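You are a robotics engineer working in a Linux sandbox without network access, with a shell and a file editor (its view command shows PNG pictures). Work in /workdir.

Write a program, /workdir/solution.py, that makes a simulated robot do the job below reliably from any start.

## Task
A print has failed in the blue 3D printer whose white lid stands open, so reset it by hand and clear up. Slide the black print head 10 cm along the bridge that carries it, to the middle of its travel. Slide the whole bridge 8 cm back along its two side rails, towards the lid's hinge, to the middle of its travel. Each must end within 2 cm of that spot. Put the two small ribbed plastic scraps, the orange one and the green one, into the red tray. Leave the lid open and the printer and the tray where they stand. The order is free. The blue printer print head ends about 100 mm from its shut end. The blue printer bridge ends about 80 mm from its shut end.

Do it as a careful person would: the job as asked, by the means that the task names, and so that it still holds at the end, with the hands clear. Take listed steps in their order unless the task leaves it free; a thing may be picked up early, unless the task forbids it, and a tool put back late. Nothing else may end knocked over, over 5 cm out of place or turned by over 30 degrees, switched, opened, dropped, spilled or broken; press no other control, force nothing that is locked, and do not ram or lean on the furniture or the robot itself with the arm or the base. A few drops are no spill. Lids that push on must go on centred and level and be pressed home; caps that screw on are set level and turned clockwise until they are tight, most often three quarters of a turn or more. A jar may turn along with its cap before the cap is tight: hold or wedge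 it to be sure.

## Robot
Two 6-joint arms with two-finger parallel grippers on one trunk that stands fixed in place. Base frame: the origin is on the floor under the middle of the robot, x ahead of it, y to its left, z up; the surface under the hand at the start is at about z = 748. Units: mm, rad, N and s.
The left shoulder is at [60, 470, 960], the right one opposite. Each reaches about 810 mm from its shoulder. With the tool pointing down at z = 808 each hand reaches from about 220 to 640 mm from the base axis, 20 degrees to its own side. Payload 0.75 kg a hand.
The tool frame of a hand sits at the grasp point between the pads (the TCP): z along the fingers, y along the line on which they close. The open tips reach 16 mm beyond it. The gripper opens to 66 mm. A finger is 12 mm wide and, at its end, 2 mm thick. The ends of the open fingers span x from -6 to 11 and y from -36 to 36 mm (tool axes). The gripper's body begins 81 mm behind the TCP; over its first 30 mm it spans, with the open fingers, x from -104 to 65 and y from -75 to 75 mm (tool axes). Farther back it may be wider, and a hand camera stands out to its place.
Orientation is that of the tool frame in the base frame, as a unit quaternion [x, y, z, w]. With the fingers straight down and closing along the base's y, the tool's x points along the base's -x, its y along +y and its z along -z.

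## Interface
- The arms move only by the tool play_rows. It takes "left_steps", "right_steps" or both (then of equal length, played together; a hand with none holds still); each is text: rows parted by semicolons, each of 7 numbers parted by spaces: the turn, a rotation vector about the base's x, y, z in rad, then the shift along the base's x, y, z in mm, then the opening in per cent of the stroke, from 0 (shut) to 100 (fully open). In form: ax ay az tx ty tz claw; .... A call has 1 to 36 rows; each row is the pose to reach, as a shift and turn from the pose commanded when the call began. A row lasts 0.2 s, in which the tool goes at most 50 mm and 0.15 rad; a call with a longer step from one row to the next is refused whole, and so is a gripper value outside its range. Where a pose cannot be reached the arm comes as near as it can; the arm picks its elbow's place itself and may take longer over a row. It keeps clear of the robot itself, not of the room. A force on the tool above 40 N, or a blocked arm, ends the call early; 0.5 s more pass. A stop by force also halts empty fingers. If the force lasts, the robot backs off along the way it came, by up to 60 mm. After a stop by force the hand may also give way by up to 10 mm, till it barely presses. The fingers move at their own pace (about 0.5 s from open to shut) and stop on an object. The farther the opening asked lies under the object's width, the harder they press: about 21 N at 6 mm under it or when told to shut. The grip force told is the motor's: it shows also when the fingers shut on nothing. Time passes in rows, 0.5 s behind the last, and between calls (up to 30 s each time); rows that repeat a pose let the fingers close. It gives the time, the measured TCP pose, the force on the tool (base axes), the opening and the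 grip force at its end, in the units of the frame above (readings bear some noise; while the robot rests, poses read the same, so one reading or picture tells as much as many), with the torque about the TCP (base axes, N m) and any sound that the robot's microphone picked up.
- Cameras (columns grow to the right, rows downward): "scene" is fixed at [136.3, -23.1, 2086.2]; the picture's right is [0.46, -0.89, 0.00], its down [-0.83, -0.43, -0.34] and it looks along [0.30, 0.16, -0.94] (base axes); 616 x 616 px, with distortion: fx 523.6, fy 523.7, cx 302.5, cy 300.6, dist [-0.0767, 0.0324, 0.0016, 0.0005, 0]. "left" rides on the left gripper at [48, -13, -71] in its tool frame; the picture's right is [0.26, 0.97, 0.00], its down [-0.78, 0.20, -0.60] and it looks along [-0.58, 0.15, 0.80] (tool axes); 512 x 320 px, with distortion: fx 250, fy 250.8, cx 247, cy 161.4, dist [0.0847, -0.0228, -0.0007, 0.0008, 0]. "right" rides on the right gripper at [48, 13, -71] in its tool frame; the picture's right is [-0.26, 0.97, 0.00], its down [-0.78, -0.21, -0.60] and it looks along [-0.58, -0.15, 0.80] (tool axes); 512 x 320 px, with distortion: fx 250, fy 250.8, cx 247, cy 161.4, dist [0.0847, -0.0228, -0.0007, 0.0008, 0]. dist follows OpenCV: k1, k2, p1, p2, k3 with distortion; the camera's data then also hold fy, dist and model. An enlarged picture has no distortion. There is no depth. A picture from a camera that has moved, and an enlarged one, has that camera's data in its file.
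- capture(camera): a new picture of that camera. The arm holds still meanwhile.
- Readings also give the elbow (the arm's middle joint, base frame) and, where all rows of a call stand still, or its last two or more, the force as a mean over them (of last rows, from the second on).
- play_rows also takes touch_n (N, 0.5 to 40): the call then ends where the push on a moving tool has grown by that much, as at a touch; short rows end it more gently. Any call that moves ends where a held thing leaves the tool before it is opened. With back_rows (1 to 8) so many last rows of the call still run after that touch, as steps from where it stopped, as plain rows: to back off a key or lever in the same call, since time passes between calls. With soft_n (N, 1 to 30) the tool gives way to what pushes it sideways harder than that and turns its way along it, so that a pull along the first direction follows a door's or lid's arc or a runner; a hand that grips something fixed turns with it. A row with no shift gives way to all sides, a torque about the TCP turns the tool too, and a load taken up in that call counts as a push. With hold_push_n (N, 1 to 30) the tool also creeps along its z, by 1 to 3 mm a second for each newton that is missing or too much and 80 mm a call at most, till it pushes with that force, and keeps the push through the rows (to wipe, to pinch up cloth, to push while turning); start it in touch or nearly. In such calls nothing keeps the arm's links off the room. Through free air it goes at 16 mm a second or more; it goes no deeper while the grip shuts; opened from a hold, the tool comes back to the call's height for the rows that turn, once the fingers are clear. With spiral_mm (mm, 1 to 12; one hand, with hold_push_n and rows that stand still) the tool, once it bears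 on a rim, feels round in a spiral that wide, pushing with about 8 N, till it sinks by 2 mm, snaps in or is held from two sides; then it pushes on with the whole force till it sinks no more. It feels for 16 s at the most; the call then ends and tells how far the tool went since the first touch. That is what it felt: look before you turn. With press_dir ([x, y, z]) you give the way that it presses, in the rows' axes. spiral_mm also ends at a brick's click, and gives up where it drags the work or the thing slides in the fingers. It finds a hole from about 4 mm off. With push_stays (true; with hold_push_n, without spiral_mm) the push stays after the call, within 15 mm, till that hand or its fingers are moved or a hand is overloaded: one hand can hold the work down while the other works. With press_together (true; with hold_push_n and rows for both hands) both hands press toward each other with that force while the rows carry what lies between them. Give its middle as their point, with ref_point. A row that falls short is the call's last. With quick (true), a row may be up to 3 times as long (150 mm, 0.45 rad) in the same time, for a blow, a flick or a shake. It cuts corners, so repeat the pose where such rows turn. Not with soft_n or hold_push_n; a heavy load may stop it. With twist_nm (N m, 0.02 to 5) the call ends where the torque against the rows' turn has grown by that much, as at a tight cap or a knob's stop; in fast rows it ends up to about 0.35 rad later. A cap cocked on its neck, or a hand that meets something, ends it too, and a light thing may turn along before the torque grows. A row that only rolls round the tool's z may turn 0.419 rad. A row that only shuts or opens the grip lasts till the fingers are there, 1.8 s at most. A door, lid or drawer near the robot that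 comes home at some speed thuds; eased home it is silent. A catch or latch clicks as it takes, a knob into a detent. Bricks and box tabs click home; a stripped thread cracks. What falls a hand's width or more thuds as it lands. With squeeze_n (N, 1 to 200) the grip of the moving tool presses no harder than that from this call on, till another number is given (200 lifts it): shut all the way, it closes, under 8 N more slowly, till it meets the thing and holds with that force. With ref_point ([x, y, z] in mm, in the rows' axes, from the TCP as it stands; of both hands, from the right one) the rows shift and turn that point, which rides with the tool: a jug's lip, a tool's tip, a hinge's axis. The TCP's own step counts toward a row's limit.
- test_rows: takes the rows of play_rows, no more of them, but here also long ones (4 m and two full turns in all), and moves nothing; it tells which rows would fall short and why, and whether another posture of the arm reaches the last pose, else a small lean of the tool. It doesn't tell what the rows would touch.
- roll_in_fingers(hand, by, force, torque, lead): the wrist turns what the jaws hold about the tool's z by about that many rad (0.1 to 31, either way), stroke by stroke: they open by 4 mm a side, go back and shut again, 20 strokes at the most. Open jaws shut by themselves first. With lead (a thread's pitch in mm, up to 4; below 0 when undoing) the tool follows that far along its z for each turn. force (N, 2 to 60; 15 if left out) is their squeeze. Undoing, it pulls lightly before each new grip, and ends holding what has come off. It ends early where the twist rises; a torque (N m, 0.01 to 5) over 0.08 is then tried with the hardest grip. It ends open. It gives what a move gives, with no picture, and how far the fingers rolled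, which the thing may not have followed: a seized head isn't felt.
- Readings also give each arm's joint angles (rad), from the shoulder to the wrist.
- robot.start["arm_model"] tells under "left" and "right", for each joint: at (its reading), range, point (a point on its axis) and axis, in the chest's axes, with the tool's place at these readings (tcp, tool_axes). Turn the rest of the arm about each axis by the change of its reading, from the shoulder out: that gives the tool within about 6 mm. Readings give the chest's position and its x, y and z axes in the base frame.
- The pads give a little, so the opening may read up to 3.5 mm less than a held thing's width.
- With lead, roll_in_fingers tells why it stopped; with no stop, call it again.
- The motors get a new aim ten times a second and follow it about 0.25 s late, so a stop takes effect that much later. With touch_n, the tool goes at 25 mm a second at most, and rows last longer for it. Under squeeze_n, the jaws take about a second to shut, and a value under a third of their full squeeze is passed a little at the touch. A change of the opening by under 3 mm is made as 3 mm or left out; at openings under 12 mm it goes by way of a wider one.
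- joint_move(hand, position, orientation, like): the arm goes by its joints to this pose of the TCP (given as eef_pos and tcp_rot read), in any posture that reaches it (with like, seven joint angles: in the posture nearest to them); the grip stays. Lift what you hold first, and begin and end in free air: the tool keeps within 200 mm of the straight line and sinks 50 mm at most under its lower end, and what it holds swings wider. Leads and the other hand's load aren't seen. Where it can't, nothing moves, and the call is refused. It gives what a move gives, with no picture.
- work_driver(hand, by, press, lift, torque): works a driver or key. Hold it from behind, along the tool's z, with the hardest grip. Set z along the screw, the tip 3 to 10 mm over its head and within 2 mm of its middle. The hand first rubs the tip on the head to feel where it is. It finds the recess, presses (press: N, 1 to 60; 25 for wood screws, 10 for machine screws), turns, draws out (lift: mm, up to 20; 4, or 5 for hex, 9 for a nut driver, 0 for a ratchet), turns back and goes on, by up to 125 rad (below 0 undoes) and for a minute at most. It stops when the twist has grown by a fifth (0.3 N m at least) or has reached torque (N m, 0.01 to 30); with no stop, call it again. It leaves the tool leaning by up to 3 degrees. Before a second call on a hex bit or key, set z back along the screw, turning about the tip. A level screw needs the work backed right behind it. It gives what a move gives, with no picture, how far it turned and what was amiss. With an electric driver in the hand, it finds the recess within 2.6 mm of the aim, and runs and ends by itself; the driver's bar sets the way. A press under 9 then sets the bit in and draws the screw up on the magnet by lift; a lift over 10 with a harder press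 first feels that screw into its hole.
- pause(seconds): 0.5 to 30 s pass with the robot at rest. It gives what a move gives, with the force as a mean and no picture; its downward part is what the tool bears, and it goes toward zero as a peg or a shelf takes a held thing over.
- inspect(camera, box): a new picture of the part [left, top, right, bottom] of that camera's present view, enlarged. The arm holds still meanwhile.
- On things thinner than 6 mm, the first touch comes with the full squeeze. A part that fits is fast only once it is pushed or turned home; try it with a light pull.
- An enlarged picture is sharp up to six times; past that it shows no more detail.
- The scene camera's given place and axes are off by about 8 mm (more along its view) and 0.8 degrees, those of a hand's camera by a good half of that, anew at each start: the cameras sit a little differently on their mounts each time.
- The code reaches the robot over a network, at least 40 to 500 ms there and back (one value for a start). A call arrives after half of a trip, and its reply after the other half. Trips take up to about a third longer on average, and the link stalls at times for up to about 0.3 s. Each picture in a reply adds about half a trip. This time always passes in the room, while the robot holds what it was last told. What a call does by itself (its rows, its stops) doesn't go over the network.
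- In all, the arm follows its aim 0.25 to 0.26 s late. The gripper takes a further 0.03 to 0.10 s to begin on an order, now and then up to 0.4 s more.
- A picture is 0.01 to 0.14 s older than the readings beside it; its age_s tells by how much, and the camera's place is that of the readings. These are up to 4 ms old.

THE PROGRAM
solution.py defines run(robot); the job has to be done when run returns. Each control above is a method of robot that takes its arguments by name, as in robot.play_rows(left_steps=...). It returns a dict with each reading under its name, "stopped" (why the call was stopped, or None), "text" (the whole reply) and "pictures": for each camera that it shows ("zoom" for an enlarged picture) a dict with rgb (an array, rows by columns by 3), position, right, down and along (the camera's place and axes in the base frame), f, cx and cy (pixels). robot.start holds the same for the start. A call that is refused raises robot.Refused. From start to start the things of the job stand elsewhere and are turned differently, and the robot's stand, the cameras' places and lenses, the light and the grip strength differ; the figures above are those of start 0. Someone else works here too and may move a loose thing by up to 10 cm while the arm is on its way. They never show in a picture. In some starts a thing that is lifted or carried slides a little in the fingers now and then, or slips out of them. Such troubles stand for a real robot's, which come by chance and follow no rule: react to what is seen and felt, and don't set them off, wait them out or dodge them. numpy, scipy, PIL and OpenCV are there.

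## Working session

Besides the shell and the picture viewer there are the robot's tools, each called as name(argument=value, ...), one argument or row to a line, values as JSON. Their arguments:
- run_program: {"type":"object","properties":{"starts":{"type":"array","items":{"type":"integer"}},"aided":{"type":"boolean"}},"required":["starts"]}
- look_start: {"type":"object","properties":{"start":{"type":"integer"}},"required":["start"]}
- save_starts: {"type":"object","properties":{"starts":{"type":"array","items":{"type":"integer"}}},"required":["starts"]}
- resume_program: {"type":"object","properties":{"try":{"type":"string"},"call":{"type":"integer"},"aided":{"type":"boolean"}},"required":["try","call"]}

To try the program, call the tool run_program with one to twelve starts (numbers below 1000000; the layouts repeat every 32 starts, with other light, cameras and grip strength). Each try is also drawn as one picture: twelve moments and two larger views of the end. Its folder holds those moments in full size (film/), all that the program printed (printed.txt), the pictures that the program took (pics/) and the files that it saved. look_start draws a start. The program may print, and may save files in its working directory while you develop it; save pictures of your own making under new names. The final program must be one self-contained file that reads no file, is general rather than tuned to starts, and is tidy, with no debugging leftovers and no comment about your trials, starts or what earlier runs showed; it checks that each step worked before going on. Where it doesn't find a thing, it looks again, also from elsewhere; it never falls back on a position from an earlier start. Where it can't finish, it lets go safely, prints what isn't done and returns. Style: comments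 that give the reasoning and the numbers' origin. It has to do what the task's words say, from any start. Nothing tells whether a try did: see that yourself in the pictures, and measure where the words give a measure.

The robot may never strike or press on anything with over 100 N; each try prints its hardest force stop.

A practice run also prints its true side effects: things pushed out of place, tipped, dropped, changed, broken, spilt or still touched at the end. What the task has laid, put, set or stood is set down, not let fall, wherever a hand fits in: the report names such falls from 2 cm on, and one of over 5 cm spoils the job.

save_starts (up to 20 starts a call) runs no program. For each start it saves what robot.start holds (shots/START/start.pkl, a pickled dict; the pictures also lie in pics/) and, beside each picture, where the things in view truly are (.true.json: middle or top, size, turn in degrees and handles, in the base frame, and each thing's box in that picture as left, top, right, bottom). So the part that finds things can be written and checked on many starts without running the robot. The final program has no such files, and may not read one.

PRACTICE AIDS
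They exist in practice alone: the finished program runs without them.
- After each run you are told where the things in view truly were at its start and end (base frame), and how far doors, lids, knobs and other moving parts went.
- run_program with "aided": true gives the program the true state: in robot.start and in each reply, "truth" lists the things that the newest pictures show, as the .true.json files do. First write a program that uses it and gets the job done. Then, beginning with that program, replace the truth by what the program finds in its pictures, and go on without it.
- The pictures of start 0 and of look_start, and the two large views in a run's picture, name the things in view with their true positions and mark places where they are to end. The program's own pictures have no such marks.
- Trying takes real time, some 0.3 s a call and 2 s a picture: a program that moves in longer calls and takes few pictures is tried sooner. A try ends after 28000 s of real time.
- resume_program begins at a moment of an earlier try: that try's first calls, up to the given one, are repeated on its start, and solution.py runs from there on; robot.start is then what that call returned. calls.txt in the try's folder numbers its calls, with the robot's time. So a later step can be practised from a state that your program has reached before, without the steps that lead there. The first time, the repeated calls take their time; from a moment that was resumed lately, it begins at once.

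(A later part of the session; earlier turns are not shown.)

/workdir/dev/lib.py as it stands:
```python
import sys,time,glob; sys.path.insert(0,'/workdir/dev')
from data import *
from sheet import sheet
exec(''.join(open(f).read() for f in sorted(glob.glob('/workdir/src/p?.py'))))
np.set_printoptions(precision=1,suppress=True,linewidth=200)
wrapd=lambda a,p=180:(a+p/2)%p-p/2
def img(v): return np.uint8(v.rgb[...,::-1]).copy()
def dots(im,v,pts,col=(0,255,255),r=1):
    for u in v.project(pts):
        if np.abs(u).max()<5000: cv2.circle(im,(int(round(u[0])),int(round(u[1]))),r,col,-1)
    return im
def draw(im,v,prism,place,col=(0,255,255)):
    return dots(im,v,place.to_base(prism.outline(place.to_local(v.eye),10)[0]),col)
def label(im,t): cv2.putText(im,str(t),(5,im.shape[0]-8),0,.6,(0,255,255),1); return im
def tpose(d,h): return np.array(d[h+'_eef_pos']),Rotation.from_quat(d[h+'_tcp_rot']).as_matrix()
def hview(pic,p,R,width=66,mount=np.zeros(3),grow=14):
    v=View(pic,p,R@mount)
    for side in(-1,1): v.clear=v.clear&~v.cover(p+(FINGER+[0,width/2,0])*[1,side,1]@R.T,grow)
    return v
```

```bash
cd /workdir && cat src/p4.py; cat build.sh show.sh brief.sh
```

```text
# ---------------------------------------------------------------------------------------------
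# The job

COLOURS = ("orange", "green")
PINCH = np.array([3.0, 0.0, 9.0])   # a scrap's middle in tool axes, with the tips on the table
FINGERTIP = np.array([3.0, 0.0, 17.0])
FAR_LOOK, NEAR_LOOK = (20, 0, -120), (0, 0, -50)    # from a grasp, with the scrap well in view
TRAY_LOOKS = (30, 0, -90), (40, 0, -160)    # from a release, with the tray well in view
LIFT, OVER_RIM = 47.0, 50.0         # scraps are carried low, so that a slip is a short fall
TABLE_CORNERS = box_corners((-300, -680, 0), (260, -180, 40))   # where the arms reach the table
LOOKOUTS = (-160, 45, 500), (-130, 20, 480), (-200, -5, 520)    # in the printer's frame

# Tilts are in degrees; the width is that of the rods or the head, together with the tube.
Grip = collections.namedtuple("Grip", "least_tilt opening width")
BRIDGE_GRIP, HEAD_GRIP = Grip(30, 54, 31), Grip(40, FULL_OPENING, 46)
# The tube stays behind as the head slides, rubs on a finger and wedges the fingers apart with
# its bow. So the head is held lightly, and a long way is made in two strokes.
HEAD_SQUEEZES = 6, 10, 4, 16


class Job:
    def __init__(self, robot):
        self.robot = robot
        self.left, self.right = self.arms = [Arm(robot, "left"), Arm(robot, "right")]
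        self.scene, self.scene_error = View(robot.start["pictures"]["scene"]), np.zeros(6)
        self.first_views = [self.scene] + [arm.view(robot.start["pictures"][arm.hand])
                                           for arm in self.arms]
        self.printer, self.head, self.head_miss = None, HEAD_GOAL + HEAD_TRAVEL, np.inf
        self.squeezes, self.lookouts = collections.deque(HEAD_SQUEEZES), collections.deque(LOOKOUTS)
        self.tray, self.scraps, self.failed_grasps = None, {}, []

    def room(self, without=None, into_tray=False):
        """All that is known to be in the way, but for the scrap that is being handled."""
        room, printer, tray = Room(), self.printer, self.tray
        room.add((-300, -620, 0), (175, 620, 840), 45)                      # the robot's beam
        for arm in self.arms:
            room.add((-65, -65, -200), (65, 65, 55), 45, arm.shoulder)
        # The table is set 8 mm low, as fingertips may touch it.
        room.add((0, -2000, 0), (2000, 2000, printer.foot[2] - 8), 30)
        room.add((*-PRINTER.half, 0), (*PRINTER.half, PRINTER.high), 50, printer.foot, printer.axes)
        room.add(*LID_BOX, 60, printer.to_base(LID_HINGE), printer.axes @ LID_AXES)
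        if into_tray:
            for axis, side in itertools.product((0, 1), (-1, 1)):
                wall = np.array([[*-TRAY.half, 0], [*TRAY.half, TRAY.high]])
                wall[:, axis] = np.sort(side * (TRAY.half[axis] - np.array([0, TRAY_FLOOR])))
                room.add(*wall, 14, tray.foot, tray.axes)
        elif tray is not None:
            room.add((*-TRAY.half, 0), (*TRAY.half, TRAY.high), 35, tray.foot, tray.axes)
        for colour, scrap in self.scraps.items():
            if colour != without:
                room.add(scrap.size * [-0.5, -0.5, 0], scrap.size * [0.5, 0.5, 1], 25,
                         scrap.foot, scrap.axes)
        return room

    def park(self, arm):
        """Draws the hand in, turned away from the printer."""
        posture = np.array([-1.2 if arm is self.left else 0.0, *FOLDED, 0.0])
        _, _, position, axes = arm.forward(posture)
        if length(position - arm.position) > 130:
            arm.travel(self.room(), position, axes, tolerance=60)

    def let_go(self):
        """Opens the hands, and lifts them off whatever they are close to."""
        for arm in self.arms:
            with contextlib.suppress(Trouble):
                arm.grip(FULL_OPENING)
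                if self.room().freedom(*arm.balls(arm.posture, arm.width)).min() < 0.4:
                    arm.withdraw()

    def persist(self, step, tries):
        """Repeats a step until it reports that it is done. Tells whether it came to that."""
        for _ in range(tries):
            try:
                if step():
                    return True
            except Trouble as trouble:
                print(f"Setback: {trouble}")
                self.let_go()
        return False

    # The printer

    def locate_printer(self):
        """Finds the printer from afar and then from close by. Cameras tell its height poorly,
        so the shut fingertips feel for it on a corner post."""
        arm, guess = self.left, find_printer(self.first_views)
        fit = next(filter(None, (fit_printer(view, guess) for view in self.first_views)), None)
        self.printer = guess if fit is None else fit[0]
        if fit is None:
            self.park(arm)
            self.scene = View(self.robot.capture(camera="scene")["pictures"]["scene"])
            self.first_views = [self.scene, arm.look()]
            return False
        print('printer', self.printer.pose * [1, 1, 1, 57.3])  #DEV
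        for spot in (-270, 60, 520), LOOKOUTS[0]:
            self.go_over_printer(spot)
            self.look_at_printer()
        axes = tool_axes(self.printer.yaw, 0.15)
        position = self.printer.to_base(POST + (TABLE_Z - self.printer.foot[2]) * UP)
        position -= axes @ FINGERTIP
        arm.grip(0)
        arm.travel(self.room(), position + 45 * UP, axes)
        height = arm.lower(position, axes, 20, 25)
        if height is None:
            raise Trouble("the fingertips have missed the printer's corner post")
        self.printer.set_height(TABLE_Z + height - position[2])
        print('printer touched', self.printer.pose * [1, 1, 1, 57.3])  #DEV
        arm.withdraw()
        arm.grip(FULL_OPENING)
        return True

    def go_over_printer(self, spot):
        """Takes the left hand's camera to this spot, or as near to it as the arm is at ease."""
        back, down, tilt = grid(range(0, 91, 15), range(0, 61, 15), (0.25, 0.35, 0.45)).T
        positions = self.printer.to_base(spot - np.c_[back, 0 * back, down])
        axes = tool_axes(self.printer.yaw, tilt)
        best = np.argmin(self.left.strain(self.room(), positions, axes, FULL_OPENING)
                         + tilt + (back + down) / 200)
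        self.left.travel(self.room(), positions[best], axes[best], tolerance=25)

    def look_at_printer(self, least_fit=0.75):
        """Corrects the printer's place by the housing's outline in a new picture. Gives the
        head's place in the printer, if it is seen, and how far the hand is from its reading."""
        fit = fit_printer(self.left.look(), self.printer)
        if fit is None:
            print('no fit')  #DEV
            return None, np.zeros(3)
        self.printer, view = fit
        print('printer', self.printer.pose * [1, 1, 1, 57.3], 'cam', view.change * np.repeat([1, 57.3], 3), 'mount', self.left.mount)  #DEV
        return find_head(view, self.printer, self.head, least_fit), view.change[:3]

    def locate_head(self):
        for spot in self.lookouts:
            self.go_over_printer(spot)
            head, _ = self.look_at_printer()
            if head is not None:
                return head
        raise Trouble("the print head is not to be seen")

    def gantry_pose(self, spot, least_tilt):
        """Cost and pose of the most upright grip across the bridge that the left arm reaches."""
        tilt, skew = np.radians(grid(np.arange(least_tilt, 59, 2), (0, -5, -10, 5))).T
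        axes = tool_axes(self.printer.yaw + skew, tilt)
        position = self.printer.to_base(spot)
        _, spare = self.left.inverse(position + 3 * UP, axes)
        costs = tilt + abs(skew) + np.interp(spare, (-0.4, 0.15, 0.3), (1.9, 0.06, 0.0))
        best = np.argmin(costs)
        print('gantry', np.degrees([tilt[best], skew[best]]), 'spare %.2f' % spare[best])  #DEV
        return costs[best], position, axes[best]

    def slide(self, grip, spot, shift, squeeze):
        """Takes hold at this spot of the gantry, and shifts it along x and then along y."""
        arm = self.left
        _, position, axes = self.gantry_pose(spot, grip.least_tilt)
        above = 25 * UP - 25 * axes[:, 2]
        arm.travel(self.room(), position + above, axes, tolerance=10)
        # A finger that came down on the gantry would press it down, so aim again from here.
        head, error = self.look_at_printer(least_fit=0.55)      # only a part of it is in view
        if head is None or abs(head[1] - self.head[1]) > 25:
            raise Trouble("the bridge is not under the hand")
        position = self.printer.to_base(np.add(spot, (0, head[1] - self.head[1] - error[1], 0)))
        arm.settle(position + above / 2, axes, 6)
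        arm.grip(grip.opening)
        arm.settle(position, axes, 4)
        arm.grip(0, squeeze)
        print('width', arm.width)  #DEV
        if abs(arm.width - grip.width) > 11:
            raise Trouble("the fingers have missed their hold on the gantry")
        goal = np.r_[arm.position[:2], position[2]]
        for direction, distance in zip(self.printer.axes.T, shift):
            aim = goal = goal + distance * direction
            for _ in range(3):      # the load holds the hand back, so aim on by what is missing
                if min(abs(distance), abs((goal - arm.position) @ direction)) > 4:
                    arm.drag(aim)
                    aim = aim + direction * np.clip((goal - arm.position) @ direction, -12, 12)
        self.head = self.head + shift
        arm.grip(grip.opening)
        arm.withdraw()
        arm.grip(FULL_OPENING)

    def reset_printer(self):
        """Looks where the head stands, and takes it one stroke nearer to its goal."""
        x, y = self.head = self.locate_head()
        miss, last_miss = HEAD_GOAL - self.head, self.head_miss
        if abs(miss).max() < 10:        # half of what the task allows; the rest is for the camera
            return True
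        self.head_miss = length(miss)
        if self.head_miss > last_miss - 8:      # no headway, so grip and look in another way
            self.squeezes.rotate(-1)
            self.lookouts.rotate(-1)
        # The bridge goes first, as there is little room for the hand beside the door. It stops
        # halfway if the head would otherwise get out of reach.
        stop = min(HEAD_GOAL[1], HEAD_GOAL[1] + HEAD_TRAVEL[1] / 2, key=lambda level: level / 500
                   + self.gantry_pose((x - 15, level, HEAD_TOP), HEAD_GRIP.least_tilt)[0])
        if miss[0] < -65 and y > stop + 20:
            self.slide(BRIDGE_GRIP, (-35, y - 6, 340), (0, stop - y), FULL_SQUEEZE)
        elif miss[0] < -65:
            self.slide(HEAD_GRIP, (x - 17, y - 1, HEAD_TOP), (miss[0] / 2, 0), self.squeezes[0])
        else:
            self.slide(HEAD_GRIP, (x - 10, y - 3, HEAD_TOP - 4), miss, self.squeezes[0])
        return False

    # The scraps

    def align_scene(self):
        """Learns the scene camera's error from the printer, which the hand has seen closely."""
        fit = fit_printer(self.enlarge(PRINTER.corners), self.printer)
        if fit is not None:
            self.scene_error = fit[1].change

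    def enlarge(self, corners):
        """A new scene picture of just these points of the printer's frame."""
        pixels = self.scene.project(self.printer.to_base(corners))
        limit = np.array(self.scene.clear.shape[::-1])
        half = min(np.ptp(pixels, axis=0).max() / 2 + 15, limit.min() / 2)
        middle = np.clip((pixels.min(0) + pixels.max(0)) / 2, half, limit - half)
        box = [int(value) for value in (*(middle - half), *(middle + half))]
        picture = self.robot.inspect(camera="scene", box=box)["pictures"]["zoom"]
        return View(picture).moved(self.scene_error)

    def note(self, view):
        """Takes the places of the tray and the scraps from a view, as far as it shows them."""
        fit = find_tray(view, self.printer)
        if fit is not None:
            self.tray, view = fit
            print('tray', self.tray.pose * [1, 1, 1, 57.3])  #DEV
        for colour in COLOURS:
            scrap = find_scrap(view, self.printer, self.tray, colour)
            if scrap is not None:
                self.scraps[colour] = scrap
                print(colour, scrap.pose * [1, 1, 1, 57.3], scrap.size, 'scale %.2f misfit %.3f' % (scrap.scale, scrap.misfit))  #DEV

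    def look_down_at(self, spot):
        """A picture of a spot on the table by the hand that gets there best."""
        offers = []
        for arm in self.arms:
            heading, tilt, distance = grid(np.arange(-1.0, 1.1, 0.25), (0, 0.2, 0.4, 0.6, 0.8),
                                           (150, 220, 300)).T
            axes = tool_axes(arm.heading(spot) + heading, tilt)
            positions = spot - distance[:, None] * (axes @ [-0.15, 0, 1])
            costs = arm.strain(self.room(), positions, axes, FULL_OPENING) + tilt - distance / 400
            best = np.argmin(costs)
            offers.append((costs[best], arm, positions[best], axes[best]))
        _, arm, position, axes = min(offers, key=lambda offer: offer[0])
        self.take_turn(arm)
        arm.travel(self.room(), position, axes, tolerance=30)
        return arm.look()

    def take_turn(self, arm):
        self.park(self.right if arm is self.left else self.left)

    def search(self, colour):
        """Finds the tray and a scrap anew: with the scene camera, or else with the hands'."""
        last = self.scraps.pop(colour, None)
        self.stand_back()
        self.note(self.enlarge(TABLE_CORNERS))
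        spots = [thing.foot for thing in (last, self.tray) if thing is not None]
        spots.extend(self.printer.to_base(grid((-170, 0), (-280, -430, -600), [0])))
        while self.tray is None or colour not in self.scraps:
            if not spots:
                raise Trouble(f"the tray or the {colour} scrap is not to be found")
            self.note(self.look_down_at(spots.pop(0)))
        return self.scraps[colour]

    def best_grasp(self, arm, colour, like, loyalty):
        """Cost, pose and opening for a grip on two sides of a scrap, preferably with axes like
        the given ones. Near a wall it may be skewed, off the middle or less open."""
        scrap, room = self.scraps[colour], self.room(colour)
        failed = [axes for foot, axes in self.failed_grasps if length(foot - scrap.foot) < 25]

        def poses(values):
            side, skew, tilt, lean, along, opening = values.T
            heading = scrap.yaw + np.floor(side) * np.pi / 2 + skew
            axes = tool_axes(heading, tilt, lean)
            offsets = np.c_[along * np.cos(heading), along * np.sin(heading),
                            9 + opening / 2 * abs(lean)]
            return scrap.foot + offsets - axes @ PINCH, axes

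        def cost(values):
            side, skew, tilt, lean, along, opening = values.T
            positions, axes = poses(values)
            stages = [(positions, opening), (positions + LIFT * UP, opening)]
            stages.extend((positions + axes @ back, FULL_OPENING) for back in (FAR_LOOK, NEAR_LOOK))
            slack = opening - scrap.size[1 - np.intp(side) % 2]
            return (np.mean([arm.strain(room, at, axes, width) for at, width in stages], 0)
                    + np.interp(slack, (8, 12, 24, 44), (9, 0.8, 0.25, 0)) + abs(along) / 20
                    + 2 * abs(skew) + abs(lean) + 5 * lean ** 2 + 0.3 * tilt ** 2
                    + loyalty * angle_between(axes, like)
                    + sum(np.maximum(0, 0.6 - angle_between(axes, other)) for other in failed))

        least, values = cheapest(cost, (0, -0.3, -0.5, -0.3, -7, 32), (3.99, 0.3, 1, 0.3, 7, 66))
        (position,), (axes,) = poses(values[None])
        print('grasp', arm.hand, 'cost %.2f' % least, values * [1, 57.3, 57.3, 57.3, 1, 1])  #DEV
        return least, position, axes, values[-1]

    def best_release(self, arm, colour, taker=None, hold=None):
        """Cost and pose for setting a scrap down, and the gap left under it where the tray's rim
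        stops the hand. It goes into the tray, or else onto the table for the taker to pick up.
        hold is the scrap's axes in the tool's."""
        size, room = self.scraps[colour].size, self.room(colour, into_tray=taker is None)
        others = [scrap for name, scrap in self.scraps.items() if name != colour]
        opening = 16 + (SCRAP_SIZE[1] if hold is None else arm.width)
        # On the table it stays clear of the near edge and of the printer's cord.
        place, level, low, high = ((self.tray, TRAY_FLOOR, 33 - TRAY.half, TRAY.half - 33)
                                   if taker is None else
                                   (self.printer, 0.0, (-190, -700), (0, -320)))

        def poses(values):
            x, y, gap, heading, tilt, roll = values.T
            spots = place.to_base(np.c_[x, y, np.full(len(x), level)])
            axes = tool_axes(arm.heading(spots) + heading, tilt, roll=roll)
            upright = np.tile(UP, (len(x), 1)) if hold is None else (axes @ hold)[:, 2]
            positions = spots + np.outer(gap + abs(upright) @ size / 2, UP) - axes @ PINCH
            return spots, positions, axes, upright[:, 2]

        def cost(values):
            _, _, gap, _, tilt, roll = values.T
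            spots, positions, axes, upright = poses(values)
            above = positions + np.outer(OVER_RIM - gap, UP)
            if taker is None:
                awkward = np.sum(np.maximum(0, 55 - TRAY.half + abs(values[:, :2])) ** 2, 1) / 2000
            else:
                awkward = length(spots - taker.shoulder) / 200 + taker.strain(
                    room, spots + 17 * UP, tool_axes(taker.heading(spots), 0.25), 2 * FULL_OPENING)
            for other in others:
                awkward += np.interp(length(spots - other.foot), (30, 55), (0.8, 0))
            return (awkward + np.interp(gap, (0, 12, 20, 36), (0, 0.7, 1.8, 3.0))
                    + sum(arm.strain(room, at, axes, opening) for at in (positions, above))
                    + 0.3 * tilt ** 2 + 0.05 * abs(roll) + 2 * (1 - upright))

        least, values = cheapest(cost, (*low, 0, -1.0, 0.0, -1.5), (*high, 36, 1.1, 1.0, 1.5))
        _, (position,), (axes,), _ = poses(values[None])
        if np.isfinite(least): print('release', arm.hand, 'cost %.2f' % least, values * [1, 1, 1, 57.3, 57.3, 57.3], 'bend %.2f' % (arm.inverse(position, axes)[0][2] - KINK), np.int32(room.freedom(*arm.balls(arm.inverse(position, axes)[0], opening))[3:] * room.berths[3:]))  #DEV
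        return least, position, axes, values[2]

    def pick(self, arm, colour, like):
        """Goes to a scrap by the hand's camera, grips and lifts it. Gives its axes in the tool's."""
        cost, position, axes, opening = self.best_grasp(arm, colour, like, 0.3)
        self.failed_grasps.append((self.scraps[colour].foot, axes))     # until it has worked
        for back in [FAR_LOOK] + 5 * [NEAR_LOOK]:
            arm.travel(self.room(colour), position + axes @ back, axes, length(back) / 5)
            scrap = find_scrap(arm.look(), self.printer, self.tray, colour)
            if scrap is None:
                raise Trouble(f"the {colour} scrap is no longer there")
            print(colour, scrap.pose * [1, 1, 1, 57.3], scrap.size, 'scale %.2f misfit %.3f' % (scrap.scale, scrap.misfit), 'mount', arm.mount)  #DEV
            self.scraps[colour] = scrap
            cost, position, axes, opening = self.best_grasp(arm, colour, axes, 1.0)
            if np.isinf(cost):
                raise Trouble(f"the {colour} scrap is out of this hand's reach")
            if (length(position + axes @ NEAR_LOOK - arm.position) < 14
                    and angle_between(axes, arm.axes) < 0.25):
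                break
        else:
            raise Trouble(f"the hand does not get over the {colour} scrap")
        arm.grip(opening)
        arm.lower(position, axes, 8, 13)
        arm.grip(0)
        self.check_hold(arm)
        arm.settle(arm.position + LIFT * UP, axes, 8)
        self.check_hold(arm)
        self.failed_grasps.pop()
        return axes.T @ scrap.axes

    @staticmethod
    def check_hold(arm):
        if arm.claw > 0 or not SCRAP_SIZE.min() - 6 < arm.width < SCRAP_SIZE.max() + 10:
            raise Trouble("the scrap is not in the fingers")

    def measure_tray(self, arm, position, axes):
        """Looks at the tray from just behind a pose of release, where the arm's readings are off
        in the same way. The hand has to be empty, as a scrap in it would hide most of the tray."""
        for back in TRAY_LOOKS:
            arm.travel(self.room(), position + axes @ back, axes, 20)
            view = arm.look()
            seen, red, _ = table_colours(view, self.printer)
            fit = fit_outline(view, TRAY, Place(self.tray.pose, (15, 15, 1, 0.04)), red, seen)
            if fit is not None:
                self.tray = fit[0]
                print('tray', self.tray.pose * [1, 1, 1, 57.3], 'cam', fit[1].change * np.repeat([1, 57.3], 3), 'sd', np.sqrt(np.diag(self.tray.covariance))[:2])  #DEV
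                return

    def set_down(self, arm, colour, taker, hold):
        fit = find_tray(self.enlarge(TABLE_CORNERS), self.printer)
        if fit is not None and length(fit[0].foot - self.tray.foot) > 45:   # it has been moved
            self.tray = fit[0]
            print('Setback: tray moved')  #DEV
        cost, position, axes, gap = self.best_release(arm, colour, taker, hold)
        if np.isinf(cost):
            raise Trouble("there is no place for the scrap within reach")
        above = position + (OVER_RIM - gap) * UP
        arm.travel(self.room(colour, into_tray=taker is None), above, axes, 6, pace=20)
        self.check_hold(arm)
        # It may come to rest early, on the other scrap. A planned gap keeps the hand off the rim.
        arm.lower(position, axes, max(21 - gap, 9), 13 if gap < 3 else max(gap - 12, 0))
        arm.grip(arm.width + 16)
        del self.scraps[colour]
        arm.settle(above, axes, 12)
        arm.travel(self.room(), above - 50 * axes[:, 2], axes)
        arm.grip(FULL_OPENING)

    def move_scrap(self, colour):
        """Takes a scrap to the tray, or to where the arm that reaches the tray can take it."""
        plans = []
        releases = {arm: self.best_release(arm, colour) for arm in self.arms}
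        for arm in self.arms:
            grasp_cost = self.best_grasp(arm, colour, releases[arm][2], 0.0)[0]
            plans.extend((grasp_cost + releases[taker][0] + 2.0 * (taker is not arm), arm, taker)
                         for taker in self.arms)
        cost, arm, taker = min(plans, key=lambda plan: plan[0])
        if np.isinf(cost):
            raise Trouble(f"the tray or the {colour} scrap is out of reach")
        self.take_turn(arm)
        if taker is arm:
            self.measure_tray(arm, *releases[arm][1:3])
        hold = self.pick(arm, colour, releases[arm][2])
        for _ in range(3):
            try:
                return self.set_down(arm, colour, None if taker is arm else taker, hold)
            except Trouble as trouble:
                print(f"Setback: {trouble}")
                self.check_hold(arm)
        return self.set_down(arm, colour, arm, hold)    # back onto the table, not let fall

    def clear_up(self, colour):
        """Looks where a scrap lies, and moves it on unless that is in the tray."""
        scrap = self.search(colour)
        if in_tray(self.tray, scrap.foot):
            return True
        self.move_scrap(colour)
        return False

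    def stand_back(self):
        for arm in self.arms:
            self.park(arm)
        return True


def run(robot):
    job = Job(robot)
    if not job.persist(job.locate_printer, 3):
        print("Nothing is done: the printer was not found.")
        return
    if not job.persist(job.reset_printer, 12):
        print("Not done: the print head and the bridge are not at the middle of their travel.")
    job.persist(job.stand_back, 3)
    job.align_scene()
    # The first scrap is looked at again at the end, as the second may have disturbed it.
    cleared = {colour: job.persist(lambda: job.clear_up(colour), 8)
               for colour in (*COLOURS, COLOURS[0])}
    for colour in COLOURS:
        if not cleared[colour]:
            print(f"Not done: the {colour} scrap is not in the tray.")
    if not job.persist(job.stand_back, 3):
        print("Not done: the hands are not drawn back.")
#!/bin/bash
cd /workdir
if [ "$1" = final ]; then cat src/p?.py | grep -v '#DEV$' > solution.py; else cat src/p?.py dev/wrap.py $1 > solution.py; fi
python -m py_compile solution.py && wc -l solution.py
#!/bin/bash
sed "s/  */ /g; s/('print head', //; s/('bridge', //; s/('lift frame', //; s/, ('print button', -0.0)//; s/\[ /[/g; s/\. /  /g; s/\.\]/]/g; s/  */ /g; s/(the readings.*//" /workdir/runs/$1/printed.txt | cut -c1-${2:-150}
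#!/bin/bash
/workdir/show.sh $1 110 | grep -E "${2:-HEAD|Setback|Not done|width|no fit|Trace|Error}" | sed 's/stopped in row [0-9]* //; s/; the commanded.*//; s/the force on the tool passed its limit at/FORCE/; s/second/\//' | tr '\n' ';'; echo
```

```bash
cd /workdir && ./show.sh 019_start308 140 | grep -vE "^(printer|gantry|HEAD|width)" | head -150; ls runs/019_start308; cat dev/wrap.py; cat dev/logs.py
```

```text
 #1 l go_over_p to [282 464 1260] err [-2 0.6 -1.8] way +----+ lead [-4 -11 -14 0 -7 -2] F [1 -1 -6] w 65.9 bend 1.14
 #2 pic0 left [0.0), 160.0), 0.4)]
 #3 l go_over_p to [377 447 1240] err [4.7 -1 -4.3] way -+-++- lead [-7 12 -17 7 9 -7] F [-12 2 -16] w 65.9 bend 0.91
 #4 pic1 left [0.0), 160.0), 0.4)]
 #6 l locate_pr to [345 543 1170] err [0.1 -0.6 3 ] way +-+--+ lead [0 -19 1 2 -1 2] F [12 2 11] w 0.0 bend 1.27
 #7 l settle to [345 543 1159] err [-0.6 2.1 -0.1] way +-++-+ lead [-6 -17 -1 3 0 0] F [12 3 11] w 0.0 bend 1.33
 #8 l settle to [345 543 1145] err [0.3 -1.1 0.6] way --++-+ lead [-5 -18 2 5 -3 -1] F [12 4 10] w 0.0 bend 1.38
 #9 l lower to [345 543 1142] err [-0.1 1.3 -0.8] way +-++-- lead [-6 -19 1 8 -3 -6] F [13 3 9] w 0.0 bend 1.40
 #10 l lower to [345 543 1139] err [-0.2 0.8 0.1] way --++-- lead [-10 -20 5 8 -6 -10] F [12 5 9] w 0.0 bend 1.41
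 #11 l lower to [345 543 1136] err [0.1 1.4 -0.7] way --++-- lead [-10 -20 1 8 -4 -9] F [13 4 10] w 0.0 bend 1.42
 #12 l lower to [345 543 1133] err [0 1.5 -0.9] way --++-- lead [-10 -17 0 8 -1 -9] F [12 4 10] w 0.0 bend 1.44
 #13 l lower to [345 543 1130] err [-0.1 1.5 2.1] way --++-- lead [-11 -12 4 8 -1 -8] F [11 4 14] w 0.0 bend 1.45
 #14 l lower to [345 543 1127] err [-0.1 1.6 5.1] way -+++-- lead [-11 11 9 8 0 -10] F [4 2 17] w 0.0 bend 1.45
 #16 l settle to [345 545 1182] err [-1 1.3 -4.5] way ++--+- lead [-9 17 -26 6 9 -7] F [-11 -1 -12] w 0.0 bend 1.25
 #18 l go_over_p to [376 441 1240] err [1.3 -1.8 0.1] way -+-++- lead [-6 7 -10 6 0 -3] F [-11 1 -16] w 65.9 bend 0.90
 #19 pic2 left [0.0), 160.0), 0.6)]
 #20 l slide to [490 474 1141] err [-0.5 -0.3 -0.2] way +++--+ lead [-2 12 -6 3 -1 -1] F [1 0 7] w 65.9 bend 1.30
 #21 pic3 left [0.0), 160.0), 0.6)]
 #22 l settle to [496 466 1118] err [1.7 0.1 -1.3] way -+++-- lead [-5 9 -7 8 3 -12] F [1 1 7] w 65.9 bend 1.36
 #24 l settle to [502 465 1094] err [0.5 0.3 -0.2] way -+++-- lead [-2 5 0 1 -5 -6] F [2 0 6] w 54.0 bend 1.41
 #26 l slide to [499 386 1094] err [0.3 4.3 -1.5] way -+-+-- lead [-9 5 -18 -4 -5 -11] F [-12 6 -7] w 33.1 bend 1.41
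 #27 l slide to [498 382 1094] err [0.5 3.1 -1.6] way -+-+-- lead [-8 7 -21 -1 3 -12] F [-4 3 -2] w 33.1 bend 1.41
 #29 l settle to [499 386 1143] err [-0.5 -2.1 -2.6] way -+--++ lead [-2 5 -21 -1 5 0] F [-15 3 -11] w 54.0 bend 1.23
 #31 l go_over_p to [375 438 1239] err [-0.4 -0.5 4.9] way ++--++ lead [1 -23 -10 0 8 6] F [0 -1 -9] w 65.9 bend 0.91
 #32 pic4 left [0.0), 72.8), 0.9)]
 #33 l slide to [640 380 1146] err [-1.8 2.3 -4.8] way -+-+-- lead [-7 11 -31 8 1 -7] F [-22 4 -12] w 65.9 bend 0.70
 #34 pic5 left [0.0), 72.8), 0.9)]
 #35 l settle to [648 381 1124] err [1.3 -1.9 0.4] way -+++-- lead [-2 10 -19 3 10 -6] F [3 0 7] w 65.9 bend 0.75
 #36 l settle to [656 381 1102] err [-0.7 -0.5 -0.2] way +++--- lead [0 12 -21 2 10 0] F [3 -2 7] w 65.9 bend 0.80
 #38 l slide to [604 384 1102] err [3.5 -0 -4.3] way ----++ lead [-3 -35 -22 -1 19 1] F [7 0 -2] w 45.7 bend 0.77
 #40 l settle to [569 390 1148] err [0.7 -0.4 -3.3] way ---+++ lead [-3 -29 -30 2 11 0] F [0 1 -10] w 65.5 bend 0.77
 #41 l go_over_p to [375 438 1239] err [-1 1.5 6.9] way +---++ lead [-2 -22 -14 0 10 0] F [0 0 -9] w 65.5 bend 0.90
 #42 pic6 left [51.4), 74.4), 1.2)]
 #43 l slide to [580 383 1142] err [-0.5 -0.6 -4 ] way -+-+-- lead [-3 8 -19 1 -1 -3] F [-10 2 -3] w 65.5 bend 1.07
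 #44 pic7 left [51.4), 74.4), 1.2)]
 #45 l settle to [588 383 1120] err [0.9 -1.1 0.1] way +++--- lead [0 4 -3 1 -2 -3] F [2 -1 6] w 65.5 bend 1.11
 #46 l settle to [596 383 1098] err [-1 0.7 0.1] way ++++-- lead [-2 10 -8 11 0 -9] F [2 0 8] w 65.5 bend 1.16
 #48 l slide to [557 387 1098] err [4.8 -0.4 -3.5] way ----++ lead [-3 -39 -9 -1 13 3] F [15 -1 0] w 47.2 bend 1.14
 #49 l slide to [552 387 1098] err [2.6 -0.6 -3.1] way +---++ lead [0 -32 -21 0 14 1] F [6 -1 -1] w 47.2 bend 1.13
 #50 l slide to [557 393 1098] err [-2.4 -5.6 -3.1] way +----+ lead [10 -21 -31 0 1 4] F [-15 1 -11] w 47.5 bend 1.13
 #51 l slide to [558 399 1098] err [-2 -4 -2] way +----+ lead [5 -8 -28 6 -2 -4] F [-20 0 -10] w 47.5 bend 1.12
 #53 l settle to [556 395 1146] err [1.2 3.3 -3.4] way ++--++ lead [0 7 -27 2 12 0] F [-19 2 -12] w 65.9 bend 0.91
 #54 l go_over_p to [375 438 1239] err [-1.4 -0.3 7.1] way +---++ lead [5 -23 -4 -2 4 5] F [1 -1 -8] w 65.9 bend 0.90
 #55 pic8 left [89.6), 84.0), 1.7)]
 #56 l park to [108 347 1137] err [-1.3 2 3.1] way --+--- lead [0 -9 12 0 -6 4] F [3 -6 9] w 65.9 bend 1.70
 #57 pic9 scene 
 #58 pic10 scene 
tray [559.6 -19.4 752.2 173.3]
orange [441 128.7 754 4 ] [32 22 15] scale 0.86 misfit 0.044
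green [337.4 -16 754 164 ] [32 22 15] scale 0.80 misfit 0.033
release left cost 2.78 [52.4 6.7 13.9 39.3 35.1 -0.4] bend 0.62 [24 24 44 130 5 27 18 65]
release right cost 0.84 [13.7 -6.5 8 8.8 33.6 0.7] bend 0.80 [18 195 223 69 12 42 10 119]
grasp left cost 0.43 [0.2 0.2 45.1 0.5 -0 66 ]
grasp right cost 1.23 [1.7 -0.1 42.8 -9.1 0 66 ]
 #59 r measure_t to [499 -72 839] err [-4.9 -3.8 -15 ] way ++-+-- lead [3 1 -27 -21 10 20] F [-12 -11 3] w 65.9 bend 1.30
 #60 pic11 right 
tray [568.3 -14.4 752.4 173.3] cam [-1 -0.6 -3.1 -0.9 1.1 0.1] sd [5.1 5.3]
grasp right cost 1.53 [1.6 -0.1 40.2 -11.1 -0 65.8]
 #61 r pick to [431 31 855] err [-0.7 -1.4 -0.2] way ++-++- lead [4 2 -27 -15 8 11] F [-14 -14 2] w 65.9 bend 1.13
 #62 pic12 right 
orange [454.5 143.7 754 88 ] [32 22 15] scale 1.18 misfit 0.062 mount [-0.8 1.3 -2.8]
grasp right cost 1.97 [0.2 -0.9 50.4 -12.4 0.1 66 ]
 #63 r pick to [444 101 809] err [-2.4 -0.5 -1.2] way ++-+-- lead [5 6 -35 -23 -5 30] F [-11 -16 7] w 65.9 bend 0.91
 #64 pic13 right 
orange [455.1 150.2 754 84 ] [32 22 15] scale 1.33 misfit 0.062 mount [-0.6 1.6 -2.6]
grasp right cost 1.53 [0.2 -0.1 53.9 -12.4 -0.5 65.8]
 #66 r settle to [447 123 797] err [0.2 1 -0.9] way ++-+-- lead [4 -1 -24 -13 -10 22] F [-12 -15 9] w 65.9 bend 0.80
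 #67 r settle to [453 144 786] err [-0.3 -0.9 1.3] way ++--++ lead [5 8 -41 -51 6 54] F [-16 -17 9] w 65.9 bend 0.62
 #68 r lower to [453 144 783] err [-0 0.8 -1.8] way ++--++ lead [5 0 -33 -60 4 57] F [-12 -13 10] w 65.9 bend 0.59
 #69 r lower to [453 144 780] err [0.8 1.2 2.4] way +-+--- lead [5 -7 -18 -27 -5 29] F [-15 -17 9] w 65.9 bend 0.58
 #70 r lower to [453 144 777] err [1.2 1.5 4.6] way ++++-- lead [3 11 -22 -33 3 31] F [-3 -6 9] w 65.9 bend 0.58
Setback: the scrap is not in the fingers
 #75 r park to [192 -470 1137] err [-2 -8.5 12.8] way --+-++ lead [-7 -6 6 0 -3 0] F [5 0 0] w 65.9 bend 1.67
 #76 pic14 scene 
tray [559.2 -19.5 752.4 172.9]
orange [450 125.5 754 0 ] [32 22 15] scale 0.87 misfit 0.043
green [337 -16.1 754 164 ] [32 22 15] scale 0.80 misfit 0.034
release left cost 2.69 [51 8.5 14.5 37.9 36.2 0.1] bend 0.65 [24 25 43 128 6 28 17 64]
release right cost 0.83 [33 18.3 10.9 7.9 22.8 -0.1] bend 0.78 [21 194 224 84 11 64 11 117]
grasp left cost 0.48 [0.3 0 45.2 2.2 -0 66 ]
grasp right cost 1.80 [1.5 -0 40.2 -9.6 -0 66 ]
 #77 r measure_t to [485 -83 856] err [-2.3 -6.9 -18.5] way ++-++- lead [3 7 -29 0 10 0] F [-15 -13 1] w 65.9 bend 1.20
 #78 pic15 right 
tray [568.2 -15.1 752.6 173.1] cam [-1 -0.5 -3.1 -1 1 -0.2] sd [5.3 5.4]
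grasp right cost 2.10 [1.2 -0 36.7 -12.6 0 66 ]
 #79 r pick to [430 35 861] err [0 -0.6 -1 ] way ++-++- lead [7 6 -29 -17 4 16] F [-14 -17 1] w 65.9 bend 1.12
 #80 pic16 right 
orange [465.1 142 754 84 ] [32 22 15] scale 1.17 misfit 0.063 mount [-0.4 0.7 -2.6]
grasp right cost 2.13 [0.2 -0 51.2 -13.5 -0.1 66 ]
 #81 r pick to [451 99 809] err [-3.8 1.6 -1.5] way ++-+-- lead [4 3 -26 -10 -9 14] F [-12 -15 7] w 65.9 bend 0.92
 #82 pic17 right 
orange [465.4 147.5 754 76 ] [32 22 15] scale 1.35 misfit 0.057 mount [-0.9 2.1 -3.3]
grasp right cost 1.80 [0.4 1.4 54.1 -10.5 0 66 ]
 #83 r settle to [455 122 796] err [-0.6 1.6 -2.2] way ++---+ lead [3 -2 -25 -69 -4 73] F [-11 -14 10] w 65.9 bend 0.81
 #84 r settle to [463 142 785] err [0.7 -0.5 -1.6] way ++--++ lead [4 -5 -20 -49 0 49] F [-7 -9 8] w 65.9 bend 0.60
 #85 r lower to [463 142 782] err [0.9 1.2 2.4] way ++++-- lead [1 -4 -12 -50 4 50] F [5 4 3] w 65.9 bend 0.60
 #86 r lower to [463 142 779] err [0.8 1.1 5.3] way -+-++- lead [-2 2 -25 -43 10 45] F [-5 -3 5] w 65.9 bend 0.60
Setback: the scrap is not in the fingers
 #90 r settle to [464 144 834] err [0.3 -1.7 -6.5] way --+-++ lead [0 -46 -11 -36 7 33] F [17 19 -11] w 65.9 bend 0.64
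 #92 r park to [192 -470 1137] err [-7.8 -4.7 9.8] way -+--+- lead [-6 0 -8 -5 1 -2] F [1 0 -9] w 65.9 bend 1.69
 #93 pic18 scene 
tray [558.9 -19.4 752.6 173.3]
orange [459.2 120.4 754 0 ] [32 22 15] scale 0.86 misfit 0.039
green [336.7 -16.3 754 164 ] [32 22 15] scale 0.80 misfit 0.033
release left cost 2.67 [51.7 2.8 13.5 39.1 36 -0.1] bend 0.67 [24 25 41 129 5 23 20 63]
release right cost 0.83 [30.8 19 11.1 8.1 23 -0.1] bend 0.78 [21 195 224 82 12 64 11 119]
grasp left cost 0.45 [0 0.3 48.4 0.4 0 66 ]
grasp right cost 1.87 [0.1 17 47.8 10.4 -0.8 62.3]
 #94 r measure_t to [486 -84 856] err [-1.9 -6 -3.7] way ++-++- lead [3 9 -37 -5 12 4] F [-14 -12 1] w 65.9 bend 1.20
 #95 pic19 right 
tray [567.9 -14.8 752.7 173.4] cam [-1 -0.5 -2.2 -1.1 1.1 0 ] sd [5.3 5.4]
grasp right cost 2.02 [0 17.2 47.1 10.5 -0.8 64.3]
 #96 r pick to [361 76 843] err [0.5 2 3.2] way ++--++ lead [0 10 -36 19 9 -20] F [-5 -18 4] w 65.9 bend 1.15
 #97 pic20 right 
orange [479.4 135 754 8 ] [32 22 15] scale 1.12 misfit 0.058 mount [-1 1 -2.4]
grasp right cost 3.67 [1.8 -15.5 53.2 -14.3 -0.2 65.9]
 #98 r pick to [464 91 808] err [0.9 3.6 0.1] way -+-++- lead [-2 -2 -20 -25 -3 20] F [-14 -13 8] w 65.9 bend 0.93
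 #99 pic21 right 
orange [474.2 143.3 754 80 ] [32 22 15] scale 1.35 misfit 0.035 mount [-1.6 1.4 -2.1]
grasp right cost 1.84 [0.1 -0 55.5 -13.9 -0.4 66 ]
 #100 r settle to [468 116 797] err [1.7 -2.7 -1 ] way ++---+ lead [5 0 -28 -44 -8 46] F [-10 -13 10] w 65.9 bend 0.81
 #101 r settle to [471 138 786] err [0.4 -0.6 -0.5] way ++--++ lead [6 0 -29 -41 0 42] F [-15 -15 10] w 65.9 bend 0.62
 #102 r lower to [471 138 783] err [-0.8 1.5 1.8] way ++-+-- lead [4 0 -29 -44 1 44] F [-12 -14 11] w 65.9 bend 0.61
 #103 r lower to [471 138 780] err [-1 2.2 2.6] way -+-+++ lead [0 3 -30 -58 1 62] F [-9 -8 9] w 65.9 bend 0.61
 #104 r lower to [471 138 777] err [-1.4 2.1 4.5] way -+---+ lead [0 6 -34 -63 -2 67] F [-6 -7 8] w 65.9 bend 0.61
 #105 r lower to [471 138 774] err [0.4 2.9 7.2] way -+---+ lead [0 6 -31 -79 1 76] F [-8 -8 11] w 65.9 bend 0.60
Setback: the scrap is not in the fingers
 #109 r settle to [471 141 832] err [0.5 0.2 -7 ] way --+-++ lead [2 -48 -10 -47 8 47] F [16 17 -13] w 65.9 bend 0.64
 #111 r park to [192 -470 1137] err [-5.2 -5.3 9.6] way -+--+- lead [-16 -9 -3 -5 5 -14] F [0 1 -9] w 65.9 bend 1.69
 #112 pic22 scene 
tray [559.3 -20.2 752.4 172.9]
orange [472 113.9 754 164 ] [32 22 15] scale 0.85 misfit 0.049
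green [337 -16.8 754 164 ] [32 22 15] scale 0.80 misfit 0.033
release left cost 2.69 [52.3 -1.4 15.6 39.4 39 -0.8] bend 0.74 [25 29 39 130 5 20 23 60]
release right cost 0.82 [12.3 -8 7.3 0.1 33.5 -0.8] bend 0.80 [17 193 222 71 11 37 11 119]
grasp left cost 1.10 [2.2 0.1 43.9 12.6 -0 66 ]
grasp right cost 1.77 [3.8 -0.2 36 -11.7 -0.1 66 ]
 #113 r measure_t to [492 -64 839] err [2.6 -10.5 1.8] way ++-+-- lead [2 8 -30 1 4 -7] F [-13 -11 3] w 65.9 bend 1.31
 #114 pic23 right 
tray [567.5 -15.1 752.5 173.2] cam [-0.9 -0.6 -2.3 -1.4 1.5 -0.6] sd [5.1 5.2]
grasp right cost 1.98 [3.8 -0 36.7 -12 0.1 65.9]
 #115 r pick to [428 32 861] err [0.3 1.4 -1.2] way ++-++- lead [4 2 -19 -14 3 5] F [-13 -15 1] w 65.9 bend 1.17
 #116 pic24 right 
orange [490.2 133.6 754 64 ] [32 22 15] scale 1.18 misfit 0.058 mount [-0.6 1.4 -2.7]
grasp right cost inf [2.5 -7.9 -25.1 -16.6 4.4 63 ]
Setback: the orange scrap is out of this hand's reach
 #117 r park to [192 -470 1137] err [-4.6 -1.8 7.1] way -+--+- lead [-8 -1 -7 -2 0 0] F [2 0 -9] w 65.9 bend 1.69
 #118 pic25 scene 
tray [559.2 -19.9 752.5 173.1]
orange [471.7 114.1 754 164 ] [32 22 15] scale 0.84 misfit 0.044
calls.txt
film
film.png
log.pkl
pics
printed.txt
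solution.py


# ---- dev recorder (never part of the final file)
import pickle as _pk, time as _tm, traceback as _tb
np.set_printoptions(precision=1, suppress=True, linewidth=200)
_LOG = []; _TRUTH = {}
_run = run
class _Spy:
    def __init__(s, r): s.r = r; s.start = r.start; s.Refused = r.Refused; s.last = r.start; s.n = 0; s.np = 0; s.note(r.start)
    def note(s, rep):
        for x in rep.get('truth') or []:
            if 'now' in x: _TRUTH[x['name']] = x['now']
    def play_rows(s, **k):
        s.n += 1; s.last = rep = s.r.play_rows(**k); return rep
    def _pic(s, rep, name, cam):
        s.n += 1; s.note(rep)
        _LOG.append(dict(cam=cam, pic=rep['pictures'][name], truth=rep.get('truth'), read={k: v for k, v in s.last.items() if k not in ('pictures', 'truth')}, job=copy.deepcopy({k: getattr(getattr(_JOB[0], k), '__dict__', None) for k in ('printer', 'tray')}), by=[f.name for f in _tb.extract_stack()[-7:-2]]))
        print(f'  #{s.n} pic{len(_LOG)-1} {cam}', [(k[13:], v) for k, v in _TRUTH.items() if k[13:16] in ('pri', 'bri', 'lif')] if cam == 'left' else '')
        return rep
    def capture(s, camera): return s._pic(s.r.capture(camera=camera), camera, camera)
    def inspect(s, camera, box): return s._pic(s.r.inspect(camera=camera, box=box), 'zoom', camera)
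_JOB = []; _init = Job.__init__
def _i(self, robot): _JOB.append(self); _init(self, robot)
Job.__init__ = _i
_follow = Arm.follow
def _f(self, postures, pace, free=True):
    try: _follow(self, postures, pace, free)
    finally:
        p = self.forward(postures[-1])[2]; r = self.robot.last
        print(f'  #{self.robot.n} {self.hand[0]} {_tb.extract_stack()[-3].name[:9]:9s} to', p.round(0), 'err', self.position - p, 'way', ''.join('+' if c > 0 else '-' for c in postures[-1] - postures[-2]),
              'lead', np.int32(1000 * (self.aim - self.posture)), 'F', np.int32(r[self.hand + '_force']), 'w', self.width, 'bend %.2f' % (self.posture[2] - KINK))
Arm.follow = _f
def run(robot):
    spy = _Spy(robot); t = _tm.process_time()
    try: _run(spy)
    except Exception: print(_tb.format_exc())
    print('calls', spy.n, 'pics', len(_LOG), 't', spy.last['t'], 'cpu %.0f' % (_tm.process_time() - t))
    _pk.dump((robot.start, _LOG), open('log.pkl', 'wb'))
    print(' ' * 3000)
from lib import *
def getlog(d):
    st,L=pickle.load(open(f'/workdir/runs/{d}/log.pkl','rb')); return st,L
def raw(e): return np.uint8(e['pic']['rgb'][...,::-1]).copy()
if __name__=='__main__':
    ims=[]
    for a in sys.argv[1:]:
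        d,ks=a.split(':'); st,L=getlog(d)
        for k in ks.split(','):
            im=raw(L[int(k)])
            if im.shape[0]>320: im=cv2.resize(im,(320,320),interpolation=cv2.INTER_AREA)
            ims.append(label(im,f'{d[4:]} {k}'))
    sheet(ims,3)
class Rb: pass
def replay(d):
    """views of a run as the program would have built them"""
    st,L=getlog(d); r=Rb(); r.start=st; A={h:Arm(r,h) for h in('left','right')}
    V0={h:A[h].view(st['pictures'][h]) for h in A}
    for e in L:
        if e['cam']=='scene': e['view']=View(e['pic'])
        else:
            a=A[e['cam']]; a.read(e['read']); e['view']=a.view(e['pic']); e['p'],e['R'],e['w'],e['mount']=a.position,a.axes,a.width,a.mount
    return st,V0,L
def tplace(d):
    s=int(d.split('start')[1])
    t=truth(s); return Place([*t['c'],t['z'],t['yaw']])
def jobplace(e,k):
    d=e['job'][k]
    if d is None: return None
    p=Place(d['pose']); p.covariance=d['covariance']; return p
def table_views(first=17,last=999,only=None):
    import os
    for d in sorted(os.listdir('/workdir/runs')):
        if not first<=int(d[:3])<=last or not os.path.exists(f'/workdir/runs/{d}/log.pkl') or only and not any(d.endswith(o) for o in only): continue
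        f=f'/workdir/dev/tv/{d}.pkl'
        if not os.path.exists(f):
            os.makedirs('/workdir/dev/tv',exist_ok=True); st,V0,L=replay(d); out=[]
            for k,e in enumerate(L):
                if {'look_at_printer','align_scene'}&set(e['by']): continue
                del e['view']; e['k']=k; e['d']=d; out.append(e)
            pickle.dump(out,open(f,'wb'))
        for e in pickle.load(open(f,'rb')):
            e['view']=v=View(e['pic']) if e['cam']=='scene' else hview(e['pic'],e['p'],e['R'],e['w'],e['mount'],6)
            e['P'],e['T']=jobplace(e,'printer'),jobplace(e,'tray')
            if e['cam']=='scene' or 'look_down_at' in e['by']:
                fit=find_tray(v,e['P'])
                if fit: e['T'],e['view']=fit
            e['scraps']=[np.array(x['centre']) for x in e['truth'] or [] if 'scrap' in x['name']]
            yield e
```

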